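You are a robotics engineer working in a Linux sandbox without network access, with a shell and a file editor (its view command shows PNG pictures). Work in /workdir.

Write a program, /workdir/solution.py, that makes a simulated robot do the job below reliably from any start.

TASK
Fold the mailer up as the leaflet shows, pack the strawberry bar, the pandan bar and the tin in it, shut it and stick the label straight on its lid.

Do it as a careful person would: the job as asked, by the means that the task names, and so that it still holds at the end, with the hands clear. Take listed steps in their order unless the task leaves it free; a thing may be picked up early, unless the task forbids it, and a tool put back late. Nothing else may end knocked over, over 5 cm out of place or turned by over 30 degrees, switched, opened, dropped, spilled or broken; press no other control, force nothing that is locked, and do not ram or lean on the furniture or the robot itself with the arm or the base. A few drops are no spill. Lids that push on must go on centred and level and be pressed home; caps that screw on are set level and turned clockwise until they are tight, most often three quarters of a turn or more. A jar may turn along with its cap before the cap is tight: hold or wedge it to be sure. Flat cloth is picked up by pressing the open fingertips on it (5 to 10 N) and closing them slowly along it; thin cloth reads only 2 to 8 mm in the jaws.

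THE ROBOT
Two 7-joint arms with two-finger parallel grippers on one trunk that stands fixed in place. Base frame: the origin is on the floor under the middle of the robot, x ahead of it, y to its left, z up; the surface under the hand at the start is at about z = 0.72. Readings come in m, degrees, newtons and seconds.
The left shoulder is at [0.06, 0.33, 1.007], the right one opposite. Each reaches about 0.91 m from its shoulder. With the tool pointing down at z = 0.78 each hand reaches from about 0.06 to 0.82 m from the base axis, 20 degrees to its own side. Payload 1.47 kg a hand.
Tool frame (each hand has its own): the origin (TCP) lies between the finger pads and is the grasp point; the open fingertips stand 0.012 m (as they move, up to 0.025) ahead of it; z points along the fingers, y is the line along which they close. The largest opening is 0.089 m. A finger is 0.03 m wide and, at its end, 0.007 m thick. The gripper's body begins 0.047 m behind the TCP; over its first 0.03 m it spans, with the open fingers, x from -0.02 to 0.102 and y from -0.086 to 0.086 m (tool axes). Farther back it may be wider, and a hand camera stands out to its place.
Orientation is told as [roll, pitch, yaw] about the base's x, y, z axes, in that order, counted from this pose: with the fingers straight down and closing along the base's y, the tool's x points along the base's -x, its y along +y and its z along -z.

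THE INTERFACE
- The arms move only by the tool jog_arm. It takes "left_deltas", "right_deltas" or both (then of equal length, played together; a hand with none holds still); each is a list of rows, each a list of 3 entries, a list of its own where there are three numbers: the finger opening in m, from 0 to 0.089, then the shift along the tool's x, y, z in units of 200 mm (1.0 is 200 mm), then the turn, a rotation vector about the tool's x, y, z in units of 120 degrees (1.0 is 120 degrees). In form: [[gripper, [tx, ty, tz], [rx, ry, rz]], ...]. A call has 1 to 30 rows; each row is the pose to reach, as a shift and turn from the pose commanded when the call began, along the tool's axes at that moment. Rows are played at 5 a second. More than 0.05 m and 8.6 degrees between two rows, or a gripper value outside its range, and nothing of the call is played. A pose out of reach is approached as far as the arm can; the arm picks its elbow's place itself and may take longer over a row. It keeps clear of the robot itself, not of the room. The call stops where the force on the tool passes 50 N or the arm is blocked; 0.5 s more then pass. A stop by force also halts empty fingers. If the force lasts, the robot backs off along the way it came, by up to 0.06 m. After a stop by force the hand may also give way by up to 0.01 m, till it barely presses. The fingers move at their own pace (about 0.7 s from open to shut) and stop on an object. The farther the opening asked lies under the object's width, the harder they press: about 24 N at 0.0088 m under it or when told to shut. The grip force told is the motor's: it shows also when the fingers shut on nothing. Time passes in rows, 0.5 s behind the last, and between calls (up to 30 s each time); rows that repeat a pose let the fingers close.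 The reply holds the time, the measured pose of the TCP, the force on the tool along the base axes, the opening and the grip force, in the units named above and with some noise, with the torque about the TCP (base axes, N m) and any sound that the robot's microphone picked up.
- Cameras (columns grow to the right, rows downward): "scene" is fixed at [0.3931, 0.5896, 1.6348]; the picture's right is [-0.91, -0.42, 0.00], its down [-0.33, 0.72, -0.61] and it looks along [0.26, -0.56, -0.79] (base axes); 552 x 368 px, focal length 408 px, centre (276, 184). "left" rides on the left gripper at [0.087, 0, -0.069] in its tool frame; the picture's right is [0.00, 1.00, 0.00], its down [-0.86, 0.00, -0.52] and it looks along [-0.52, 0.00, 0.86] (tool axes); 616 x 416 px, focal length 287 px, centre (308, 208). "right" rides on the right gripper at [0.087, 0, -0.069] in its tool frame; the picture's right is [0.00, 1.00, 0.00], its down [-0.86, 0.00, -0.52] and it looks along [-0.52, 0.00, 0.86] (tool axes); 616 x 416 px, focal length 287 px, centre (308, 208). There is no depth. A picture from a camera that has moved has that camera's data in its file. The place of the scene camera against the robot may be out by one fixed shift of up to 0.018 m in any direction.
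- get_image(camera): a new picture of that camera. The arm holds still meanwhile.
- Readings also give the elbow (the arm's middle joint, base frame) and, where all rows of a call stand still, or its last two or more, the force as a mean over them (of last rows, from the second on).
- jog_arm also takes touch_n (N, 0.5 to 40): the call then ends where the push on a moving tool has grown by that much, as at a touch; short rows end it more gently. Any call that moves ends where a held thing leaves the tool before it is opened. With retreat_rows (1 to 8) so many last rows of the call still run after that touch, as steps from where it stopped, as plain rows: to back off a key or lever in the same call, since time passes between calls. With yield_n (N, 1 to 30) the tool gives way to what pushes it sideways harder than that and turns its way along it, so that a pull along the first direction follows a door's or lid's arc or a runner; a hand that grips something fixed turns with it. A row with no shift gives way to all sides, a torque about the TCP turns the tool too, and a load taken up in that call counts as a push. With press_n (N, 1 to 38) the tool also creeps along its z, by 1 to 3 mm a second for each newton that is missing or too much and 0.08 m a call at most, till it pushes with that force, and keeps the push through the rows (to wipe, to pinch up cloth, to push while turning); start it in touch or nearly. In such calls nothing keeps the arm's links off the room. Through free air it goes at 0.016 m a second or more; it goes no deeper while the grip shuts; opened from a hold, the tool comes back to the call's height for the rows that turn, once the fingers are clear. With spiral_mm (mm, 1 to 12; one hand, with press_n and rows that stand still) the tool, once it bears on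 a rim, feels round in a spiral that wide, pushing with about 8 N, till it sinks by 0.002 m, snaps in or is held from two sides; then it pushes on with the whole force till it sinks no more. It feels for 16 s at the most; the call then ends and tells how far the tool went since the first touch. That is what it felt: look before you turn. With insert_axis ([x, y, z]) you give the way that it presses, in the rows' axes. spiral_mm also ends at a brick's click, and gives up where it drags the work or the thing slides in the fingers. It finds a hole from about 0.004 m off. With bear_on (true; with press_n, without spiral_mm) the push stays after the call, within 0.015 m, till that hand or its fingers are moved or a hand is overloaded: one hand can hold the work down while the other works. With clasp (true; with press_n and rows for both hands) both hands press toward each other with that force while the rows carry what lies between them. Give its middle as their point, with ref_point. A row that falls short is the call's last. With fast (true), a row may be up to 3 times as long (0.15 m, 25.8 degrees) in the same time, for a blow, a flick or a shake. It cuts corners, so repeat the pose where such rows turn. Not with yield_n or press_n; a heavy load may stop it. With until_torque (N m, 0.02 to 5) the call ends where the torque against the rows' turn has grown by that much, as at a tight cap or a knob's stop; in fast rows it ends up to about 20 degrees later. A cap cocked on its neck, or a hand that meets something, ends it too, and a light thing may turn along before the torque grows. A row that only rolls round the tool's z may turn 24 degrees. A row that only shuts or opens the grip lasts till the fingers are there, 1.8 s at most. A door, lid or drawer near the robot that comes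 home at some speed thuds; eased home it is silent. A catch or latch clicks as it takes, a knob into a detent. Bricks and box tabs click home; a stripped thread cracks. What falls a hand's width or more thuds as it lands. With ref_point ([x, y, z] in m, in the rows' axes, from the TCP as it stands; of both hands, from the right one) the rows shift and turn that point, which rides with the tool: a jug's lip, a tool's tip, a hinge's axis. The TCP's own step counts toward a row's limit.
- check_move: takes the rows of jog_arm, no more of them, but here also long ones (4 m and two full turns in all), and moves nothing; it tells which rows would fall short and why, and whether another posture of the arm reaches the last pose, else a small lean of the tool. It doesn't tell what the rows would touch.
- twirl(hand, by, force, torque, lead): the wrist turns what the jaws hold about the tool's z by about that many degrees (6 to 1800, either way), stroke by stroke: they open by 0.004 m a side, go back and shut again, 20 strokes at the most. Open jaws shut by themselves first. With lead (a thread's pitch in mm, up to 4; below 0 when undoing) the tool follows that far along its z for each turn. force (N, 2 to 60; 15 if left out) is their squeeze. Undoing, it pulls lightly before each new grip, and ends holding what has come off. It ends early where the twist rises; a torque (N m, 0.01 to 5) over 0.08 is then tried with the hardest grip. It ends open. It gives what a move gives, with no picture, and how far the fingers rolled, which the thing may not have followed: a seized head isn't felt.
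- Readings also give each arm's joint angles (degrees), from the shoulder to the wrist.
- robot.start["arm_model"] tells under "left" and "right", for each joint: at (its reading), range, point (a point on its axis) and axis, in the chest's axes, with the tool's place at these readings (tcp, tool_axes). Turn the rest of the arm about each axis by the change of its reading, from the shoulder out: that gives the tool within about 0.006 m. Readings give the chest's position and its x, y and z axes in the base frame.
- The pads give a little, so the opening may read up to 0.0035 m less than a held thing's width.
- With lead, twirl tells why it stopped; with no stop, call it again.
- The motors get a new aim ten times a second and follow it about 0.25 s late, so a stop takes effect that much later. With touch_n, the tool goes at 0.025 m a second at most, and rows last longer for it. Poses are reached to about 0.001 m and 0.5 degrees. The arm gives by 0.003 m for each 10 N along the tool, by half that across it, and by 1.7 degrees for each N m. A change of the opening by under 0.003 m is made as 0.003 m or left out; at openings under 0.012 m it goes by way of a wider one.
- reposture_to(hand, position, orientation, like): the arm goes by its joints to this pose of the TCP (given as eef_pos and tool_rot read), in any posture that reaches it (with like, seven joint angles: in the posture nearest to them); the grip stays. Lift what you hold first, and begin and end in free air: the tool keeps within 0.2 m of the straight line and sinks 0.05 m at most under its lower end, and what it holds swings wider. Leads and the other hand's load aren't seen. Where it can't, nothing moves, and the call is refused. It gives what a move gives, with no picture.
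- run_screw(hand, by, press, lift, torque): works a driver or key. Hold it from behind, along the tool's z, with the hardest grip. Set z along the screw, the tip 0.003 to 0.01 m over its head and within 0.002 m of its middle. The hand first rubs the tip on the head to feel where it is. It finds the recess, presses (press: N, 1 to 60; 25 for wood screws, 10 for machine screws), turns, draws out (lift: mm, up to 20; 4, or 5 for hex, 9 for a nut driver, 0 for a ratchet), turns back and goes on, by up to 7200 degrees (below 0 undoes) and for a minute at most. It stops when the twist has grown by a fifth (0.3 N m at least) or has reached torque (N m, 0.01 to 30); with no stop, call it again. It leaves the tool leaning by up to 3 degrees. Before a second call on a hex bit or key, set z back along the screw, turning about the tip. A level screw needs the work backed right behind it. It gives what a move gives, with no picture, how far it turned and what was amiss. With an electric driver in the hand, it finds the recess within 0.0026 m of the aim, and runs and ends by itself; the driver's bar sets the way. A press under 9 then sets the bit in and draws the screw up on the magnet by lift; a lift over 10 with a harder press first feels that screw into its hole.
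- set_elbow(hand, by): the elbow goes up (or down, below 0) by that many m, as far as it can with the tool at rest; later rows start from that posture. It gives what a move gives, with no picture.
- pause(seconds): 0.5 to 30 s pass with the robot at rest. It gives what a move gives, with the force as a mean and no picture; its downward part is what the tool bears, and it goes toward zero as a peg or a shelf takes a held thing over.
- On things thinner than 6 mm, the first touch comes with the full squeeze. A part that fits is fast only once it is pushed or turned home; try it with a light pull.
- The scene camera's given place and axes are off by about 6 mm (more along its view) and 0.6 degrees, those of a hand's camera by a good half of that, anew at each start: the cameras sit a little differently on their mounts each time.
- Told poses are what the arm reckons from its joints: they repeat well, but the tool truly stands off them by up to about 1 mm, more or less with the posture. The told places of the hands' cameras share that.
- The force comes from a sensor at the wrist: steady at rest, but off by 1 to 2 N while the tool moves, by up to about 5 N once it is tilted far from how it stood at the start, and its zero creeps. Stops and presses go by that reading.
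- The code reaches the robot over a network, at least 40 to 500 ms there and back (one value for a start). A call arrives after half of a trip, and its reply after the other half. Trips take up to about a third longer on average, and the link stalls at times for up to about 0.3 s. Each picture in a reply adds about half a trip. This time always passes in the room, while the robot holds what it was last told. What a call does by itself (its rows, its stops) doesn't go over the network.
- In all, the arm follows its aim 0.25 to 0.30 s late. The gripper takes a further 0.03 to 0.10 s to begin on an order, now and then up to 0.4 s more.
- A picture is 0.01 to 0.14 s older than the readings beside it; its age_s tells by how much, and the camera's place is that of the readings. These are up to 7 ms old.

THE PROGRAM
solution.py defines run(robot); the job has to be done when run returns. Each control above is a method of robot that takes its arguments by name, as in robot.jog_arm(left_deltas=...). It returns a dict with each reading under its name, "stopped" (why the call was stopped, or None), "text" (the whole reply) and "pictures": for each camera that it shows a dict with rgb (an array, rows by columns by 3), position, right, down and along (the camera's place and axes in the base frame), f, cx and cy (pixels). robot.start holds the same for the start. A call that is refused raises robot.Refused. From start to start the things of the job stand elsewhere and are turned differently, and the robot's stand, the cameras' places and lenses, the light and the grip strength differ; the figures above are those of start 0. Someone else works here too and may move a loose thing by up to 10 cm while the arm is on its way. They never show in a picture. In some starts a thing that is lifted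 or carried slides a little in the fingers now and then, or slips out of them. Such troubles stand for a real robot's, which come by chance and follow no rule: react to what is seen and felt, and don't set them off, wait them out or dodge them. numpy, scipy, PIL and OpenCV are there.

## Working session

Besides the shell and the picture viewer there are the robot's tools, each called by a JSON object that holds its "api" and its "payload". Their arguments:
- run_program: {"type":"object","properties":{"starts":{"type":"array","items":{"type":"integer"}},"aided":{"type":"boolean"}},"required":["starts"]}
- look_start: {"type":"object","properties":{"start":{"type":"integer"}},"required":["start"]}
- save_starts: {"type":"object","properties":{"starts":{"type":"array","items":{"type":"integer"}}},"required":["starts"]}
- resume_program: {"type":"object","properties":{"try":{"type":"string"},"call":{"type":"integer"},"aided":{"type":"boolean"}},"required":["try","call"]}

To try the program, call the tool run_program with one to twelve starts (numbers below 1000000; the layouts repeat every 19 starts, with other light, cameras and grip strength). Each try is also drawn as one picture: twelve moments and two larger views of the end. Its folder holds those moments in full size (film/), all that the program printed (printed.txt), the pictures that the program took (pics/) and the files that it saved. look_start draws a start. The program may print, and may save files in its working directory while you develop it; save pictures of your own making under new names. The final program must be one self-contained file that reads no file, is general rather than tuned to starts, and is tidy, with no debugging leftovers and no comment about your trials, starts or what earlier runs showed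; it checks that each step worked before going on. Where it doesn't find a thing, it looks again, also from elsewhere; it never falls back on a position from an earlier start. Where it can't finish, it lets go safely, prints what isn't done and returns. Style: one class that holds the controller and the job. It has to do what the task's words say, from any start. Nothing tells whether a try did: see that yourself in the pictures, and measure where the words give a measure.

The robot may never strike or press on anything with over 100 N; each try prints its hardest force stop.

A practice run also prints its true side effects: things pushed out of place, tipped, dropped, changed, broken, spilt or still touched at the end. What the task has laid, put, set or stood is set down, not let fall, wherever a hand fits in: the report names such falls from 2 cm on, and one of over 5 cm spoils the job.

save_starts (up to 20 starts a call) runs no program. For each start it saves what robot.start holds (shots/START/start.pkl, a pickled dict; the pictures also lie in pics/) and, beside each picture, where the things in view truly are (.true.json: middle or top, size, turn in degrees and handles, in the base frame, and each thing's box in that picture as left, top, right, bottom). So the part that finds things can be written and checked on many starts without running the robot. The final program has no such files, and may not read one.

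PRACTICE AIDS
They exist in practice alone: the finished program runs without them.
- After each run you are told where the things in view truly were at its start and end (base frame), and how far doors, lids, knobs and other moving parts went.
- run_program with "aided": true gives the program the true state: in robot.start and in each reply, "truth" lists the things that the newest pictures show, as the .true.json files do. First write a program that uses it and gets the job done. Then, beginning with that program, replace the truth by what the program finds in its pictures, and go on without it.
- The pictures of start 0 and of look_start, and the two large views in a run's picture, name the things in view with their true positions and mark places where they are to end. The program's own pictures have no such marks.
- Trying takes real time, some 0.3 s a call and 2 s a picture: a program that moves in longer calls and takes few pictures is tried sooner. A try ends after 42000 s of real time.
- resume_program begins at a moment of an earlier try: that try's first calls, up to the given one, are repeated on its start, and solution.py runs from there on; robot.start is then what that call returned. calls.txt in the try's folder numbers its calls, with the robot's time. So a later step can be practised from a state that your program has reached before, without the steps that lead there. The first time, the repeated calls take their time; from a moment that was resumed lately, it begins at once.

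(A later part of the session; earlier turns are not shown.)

{"api": "resume_program", "payload": {"try": "090_start1010", "call": 148, "aided": true}}

```text
start 1010: the program ran to its end; ended at 263 s after 2 calls; force stops 1, the hardest at 50 N; side effects: mailer is still touched; picture: runs/091_start1010/film.png
truly, at the start (base frame, m): mailer middle [0.424, 0.041, 0.721], turned -94.0 degrees; strawberry bar middle [0.528, -0.361, 0.735], turned -4.0 degrees; mailer inside top [0.428, 0.041, 0.723], turned -94.0 degrees; pandan bar middle [0.531, -0.287, 0.735], turned -1.0 degrees; tin middle [0.637, -0.331, 0.738], turned -2.0 degrees; label middle [0.532, 0.311, 0.795], turned -101.0 degrees; sample board middle [0.569, -0.333, 0.723], turned -2.0 degrees; mailer right inner wall middle [0.41, -0.171, 0.721], turned to 0.0 degrees (shut 90.0, open 0.0); mailer right wall top middle [0.412, -0.131, 0.721], turned to 0.0 degrees (shut 90.0, open 0.0); mailer left outer wall middle [0.433, 0.172, 0.721], turned to -0.0 degrees (shut 90.0, open 0.0); mailer left back ear middle [0.524, 0.15, 0.721], turned to 0.0 degrees (shut 90.0, open 0.0); mailer left wall top middle [0.436, 0.212, 0.721], turned to 0.0 degrees (shut 90.0, open 0.0); mailer left front ear middle [0.34, 0.162, 0.721], turned to -0.0 degrees (shut 90.0, open 0.0); mailer back wall middle [0.518, 0.034, 0.721], turned to -0.0 degrees (shut 90.0, open 0.0); mailer left inner wall middle [0.439, 0.253, 0.721], turned to 0.0 degrees (shut 90.0, open 0.0); mailer right outer wall middle [0.415, -0.09, 0.721], turned to -0.0 degrees (shut 90.0, open 0.0)
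truly, at the end (base frame, m): mailer middle [0.408, 0.026, 0.721], turned -84.0 degrees; strawberry bar middle [0.528, -0.361, 0.735], turned -4.0 degrees; mailer inside top [0.412, 0.027, 0.723], turned -84.0 degrees; pandan bar middle [0.531, -0.287, 0.735], turned -1.0 degrees; tin middle [0.637, -0.331, 0.738], turned -2.0 degrees; label middle [0.532, 0.311, 0.795], turned -101.0 degrees; mailer front wall middle [0.315, 0.016, 0.722], turned to 0.0 degrees (shut 90.0, open 0.0); mailer right front ear middle [0.329, -0.098, 0.722], turned to 0.4 degrees (shut 90.0, open 0.0); mailer back wall middle [0.46, 0.032, 0.759], turned to 96.2 degrees (shut 90.0, open 0.0); mailer left outer wall middle [0.394, 0.157, 0.722], turned to 0.0 degrees (shut 90.0, open 0.0); mailer left front ear middle [0.304, 0.131, 0.722], turned to 0.1 degrees (shut 90.0, open 0.0); mailer left back ear middle [0.464, 0.143, 0.759], turned to -37.6 degrees (shut 90.0, open 0.0); mailer right outer wall middle [0.423, -0.104, 0.722], turned to 0.0 degrees (shut 90.0, open 0.0); mailer lid middle [0.45, 0.031, 0.851], turned to 0.7 degrees (shut 90.0, open 0.0); mailer left wall top middle [0.389, 0.197, 0.722], turned to 0.0 degrees (shut 90.0, open 0.0); mailer left lid wing middle [0.437, 0.14, 0.85], turned to 1.3 degrees (shut 90.0, open 0.0)
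truly, parts that move: mailer right inner wall turns from 90 (shut) to 0 (open) degrees: 0 at the start, 0 to 0.4 on the way, 0.3 at the end; mailer right wall top turns from 90 (shut) to 0 (open) degrees: 0 at the start, -0.3 to 0.2 on the way, -0.3 at the end; mailer left outer wall turns from 90 (shut) to 0 (open) degrees: -0 at the start, -0 to 0.4 on the way, 0 at the end; mailer left back ear turns from 90 (shut) to 0 (open) degrees: 0 at the start, -73.5 to 0 on the way, -37.6 at the end; mailer left wall top turns from 90 (shut) to 0 (open) degrees: 0 at the start, 0 to 0.2 on the way, 0 at the end; mailer left front ear turns from 90 (shut) to 0 (open) degrees: -0 at the start, -0 to 0.1 on the way, 0.1 at the end; mailer back wall turns from 90 (shut) to 0 (open) degrees: -0 at the start, -0 to 161.1 on the way, 96.2 at the end; mailer left inner wall turns from 90 (shut) to 0 (open) degrees: 0 at the start, 0 to 0 on the way, 0 at the end
stopped in row 2 (left hand): the force on the tool passed its limit at 50 N (the readings are from after the stop); the commanded pose is now the measured one
time_s: 262.7
left_eef_pos: [0.3849, 0.0588, 0.7463]
left_tool_rot: [-26.7, -3.1, 5.3]
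left_contact_force: [-0.2, 0.1, 3.5]
left_wrist_torque: [0.18, -0.01, 0.04]
left_grip_width: 0.0
left_finger_force: 22.1
left_joint angles: [130.4, -57.5, -113.9, 142.9, -93.1, 24.0, -84.9]
left_elbow: [0.264, 0.4959, 1.147]
right_eef_pos: [0.325, -0.0362, 0.7345]
right_tool_rot: [-2.0, 0.1, 89.2]
right_contact_force: [0.2, 0.1, -0.4]
right_wrist_torque: [-0.03, 0.01, -0.01]
right_grip_width: 0.0888
right_finger_force: 0.1
right_joint angles: [43.2, 15.1, 4.3, 145.2, -8.4, 18.6, 146.0]
right_elbow: [0.1499, -0.24, 1.276]
right joints allow a turn about the tool's z of: [80.0, -360.0]
chest position: [0.0, -0.0001, 1.0071]
chest axes: [[1.0, 0.0, 0.0], [0.0, 1.0, 0.0], [0.0, 0.0, 1.0]]
stops so far: 1, the hardest at 50 N
stopped in row 2 (left hand): the force on the tool passed its limit at 50 N (the readings are from after the stop); the commanded pose is now the measured one
```

```bash
cd /workdir && cp old/c12/final_19of19.py solution.py && cmp solution.py runs/090_start1010/solution.py && echo restored
```

```text
restored
```

```bash
cd /workdir && cmp solution.py runs/090_start1018/solution.py && cmp solution.py runs/089_start1000/solution.py && echo same-as-tested; grep -nE "^(import|from|class) " solution.py; grep -nE "truth|open\(|pickle|imwrite|sleep|trial|debug" solution.py; grep -n "print(" solution.py; python3 - <<'E'
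import numpy as np
# label turn against the mailer's (from the true places of its side walls), degrees
D={1009:(-97,.440,-.117,.465,.068),1010:(-98,.436,-.092,.464,.093),1011:(-99,.434,-.116,.463,.069),1012:(-98,.437,-.116,.463,.063),1013:(-97,.436,-.118,.461,.067),1014:(-98,.426,-.118,.453,.067),1015:(-98,.438,-.115,.465,.064),1016:(-99,.438,-.094,.465,.092),1017:(-97,.437,-.118,.461,.068),1018:(-98,.440,-.103,.465,.082),
1000:(-99,.436,-.117,.463,.068),1001:(-97,.401,-.117,.429,.068),1002:(-99,.461,-.113,.488,.065),1003:(-99,.435,-.115,.464,.069),1004:(-94,.457,-.118,.469,.069),1005:(-97,.452,-.081,.477,.104),1006:(-99,.437,-.115,.463,.064),1007:(-95,.455,-.114,.471,.065),1008:(-98,.438,-.117,.464,.068)}
print({k:round(float(y+90+np.degrees(np.arctan2(c-a,d-b))),1) for k,(y,a,b,c,d) in sorted(D.items())})
E
```

```text
same-as-tested
6:import re
7:from contextlib import suppress
8:from types import SimpleNamespace
10:import cv2
11:import numpy as np
12:from scipy.spatial.transform import Rotation
495:class Job:
102:def footprint(polygon, place):
927:        standing = [(footprint(FEEDER, self.label), 80, tall), (footprint(BOARD, self.board), 35, low)]
953:            room = clearance(np.array([self.place, place]), side, footprint(FEEDER, self.label), [(-60, 50, 120, 245)])
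1610:                print(f'Trying again: {setback}.')
1619:                print(f'Looking again: {setback}.')
1680:                print(f'Giving up: {trouble}. Not done: {", ".join(list(steps)[done:])}.')
{1000: -0.7, 1001: 1.6, 1002: -0.4, 1003: -0.0, 1004: -0.3, 1005: 0.7, 1006: -0.7, 1007: 0.1, 1008: -0.0, 1009: 0.7, 1010: 0.6, 1011: -0.1, 1012: 0.3, 1013: 0.7, 1014: 0.3, 1015: 0.6, 1016: -0.7, 1017: 0.4, 1018: -0.3}
```

View /workdir/runs/090_start1010/film.png

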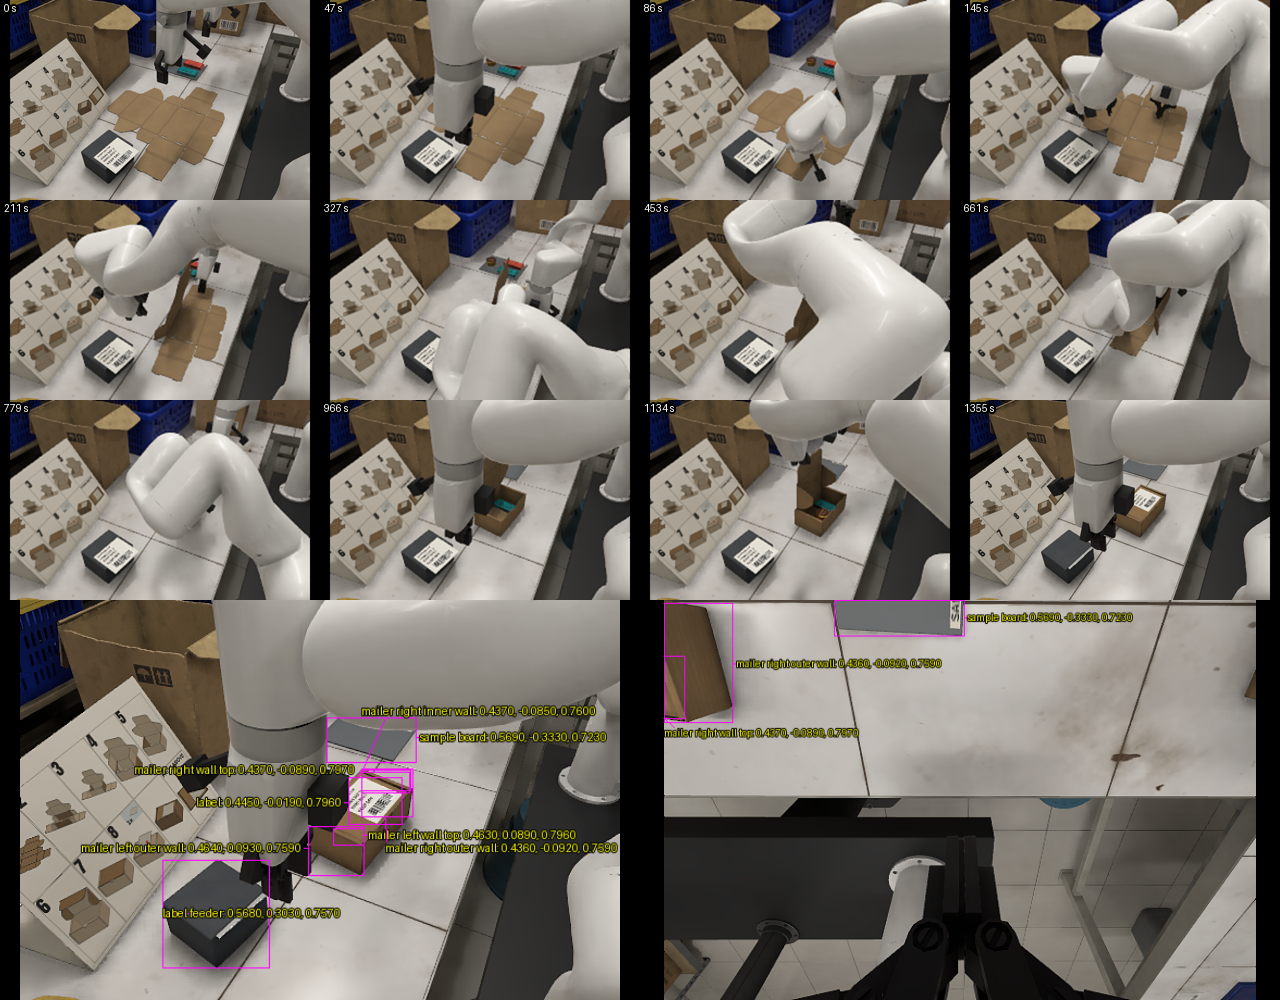

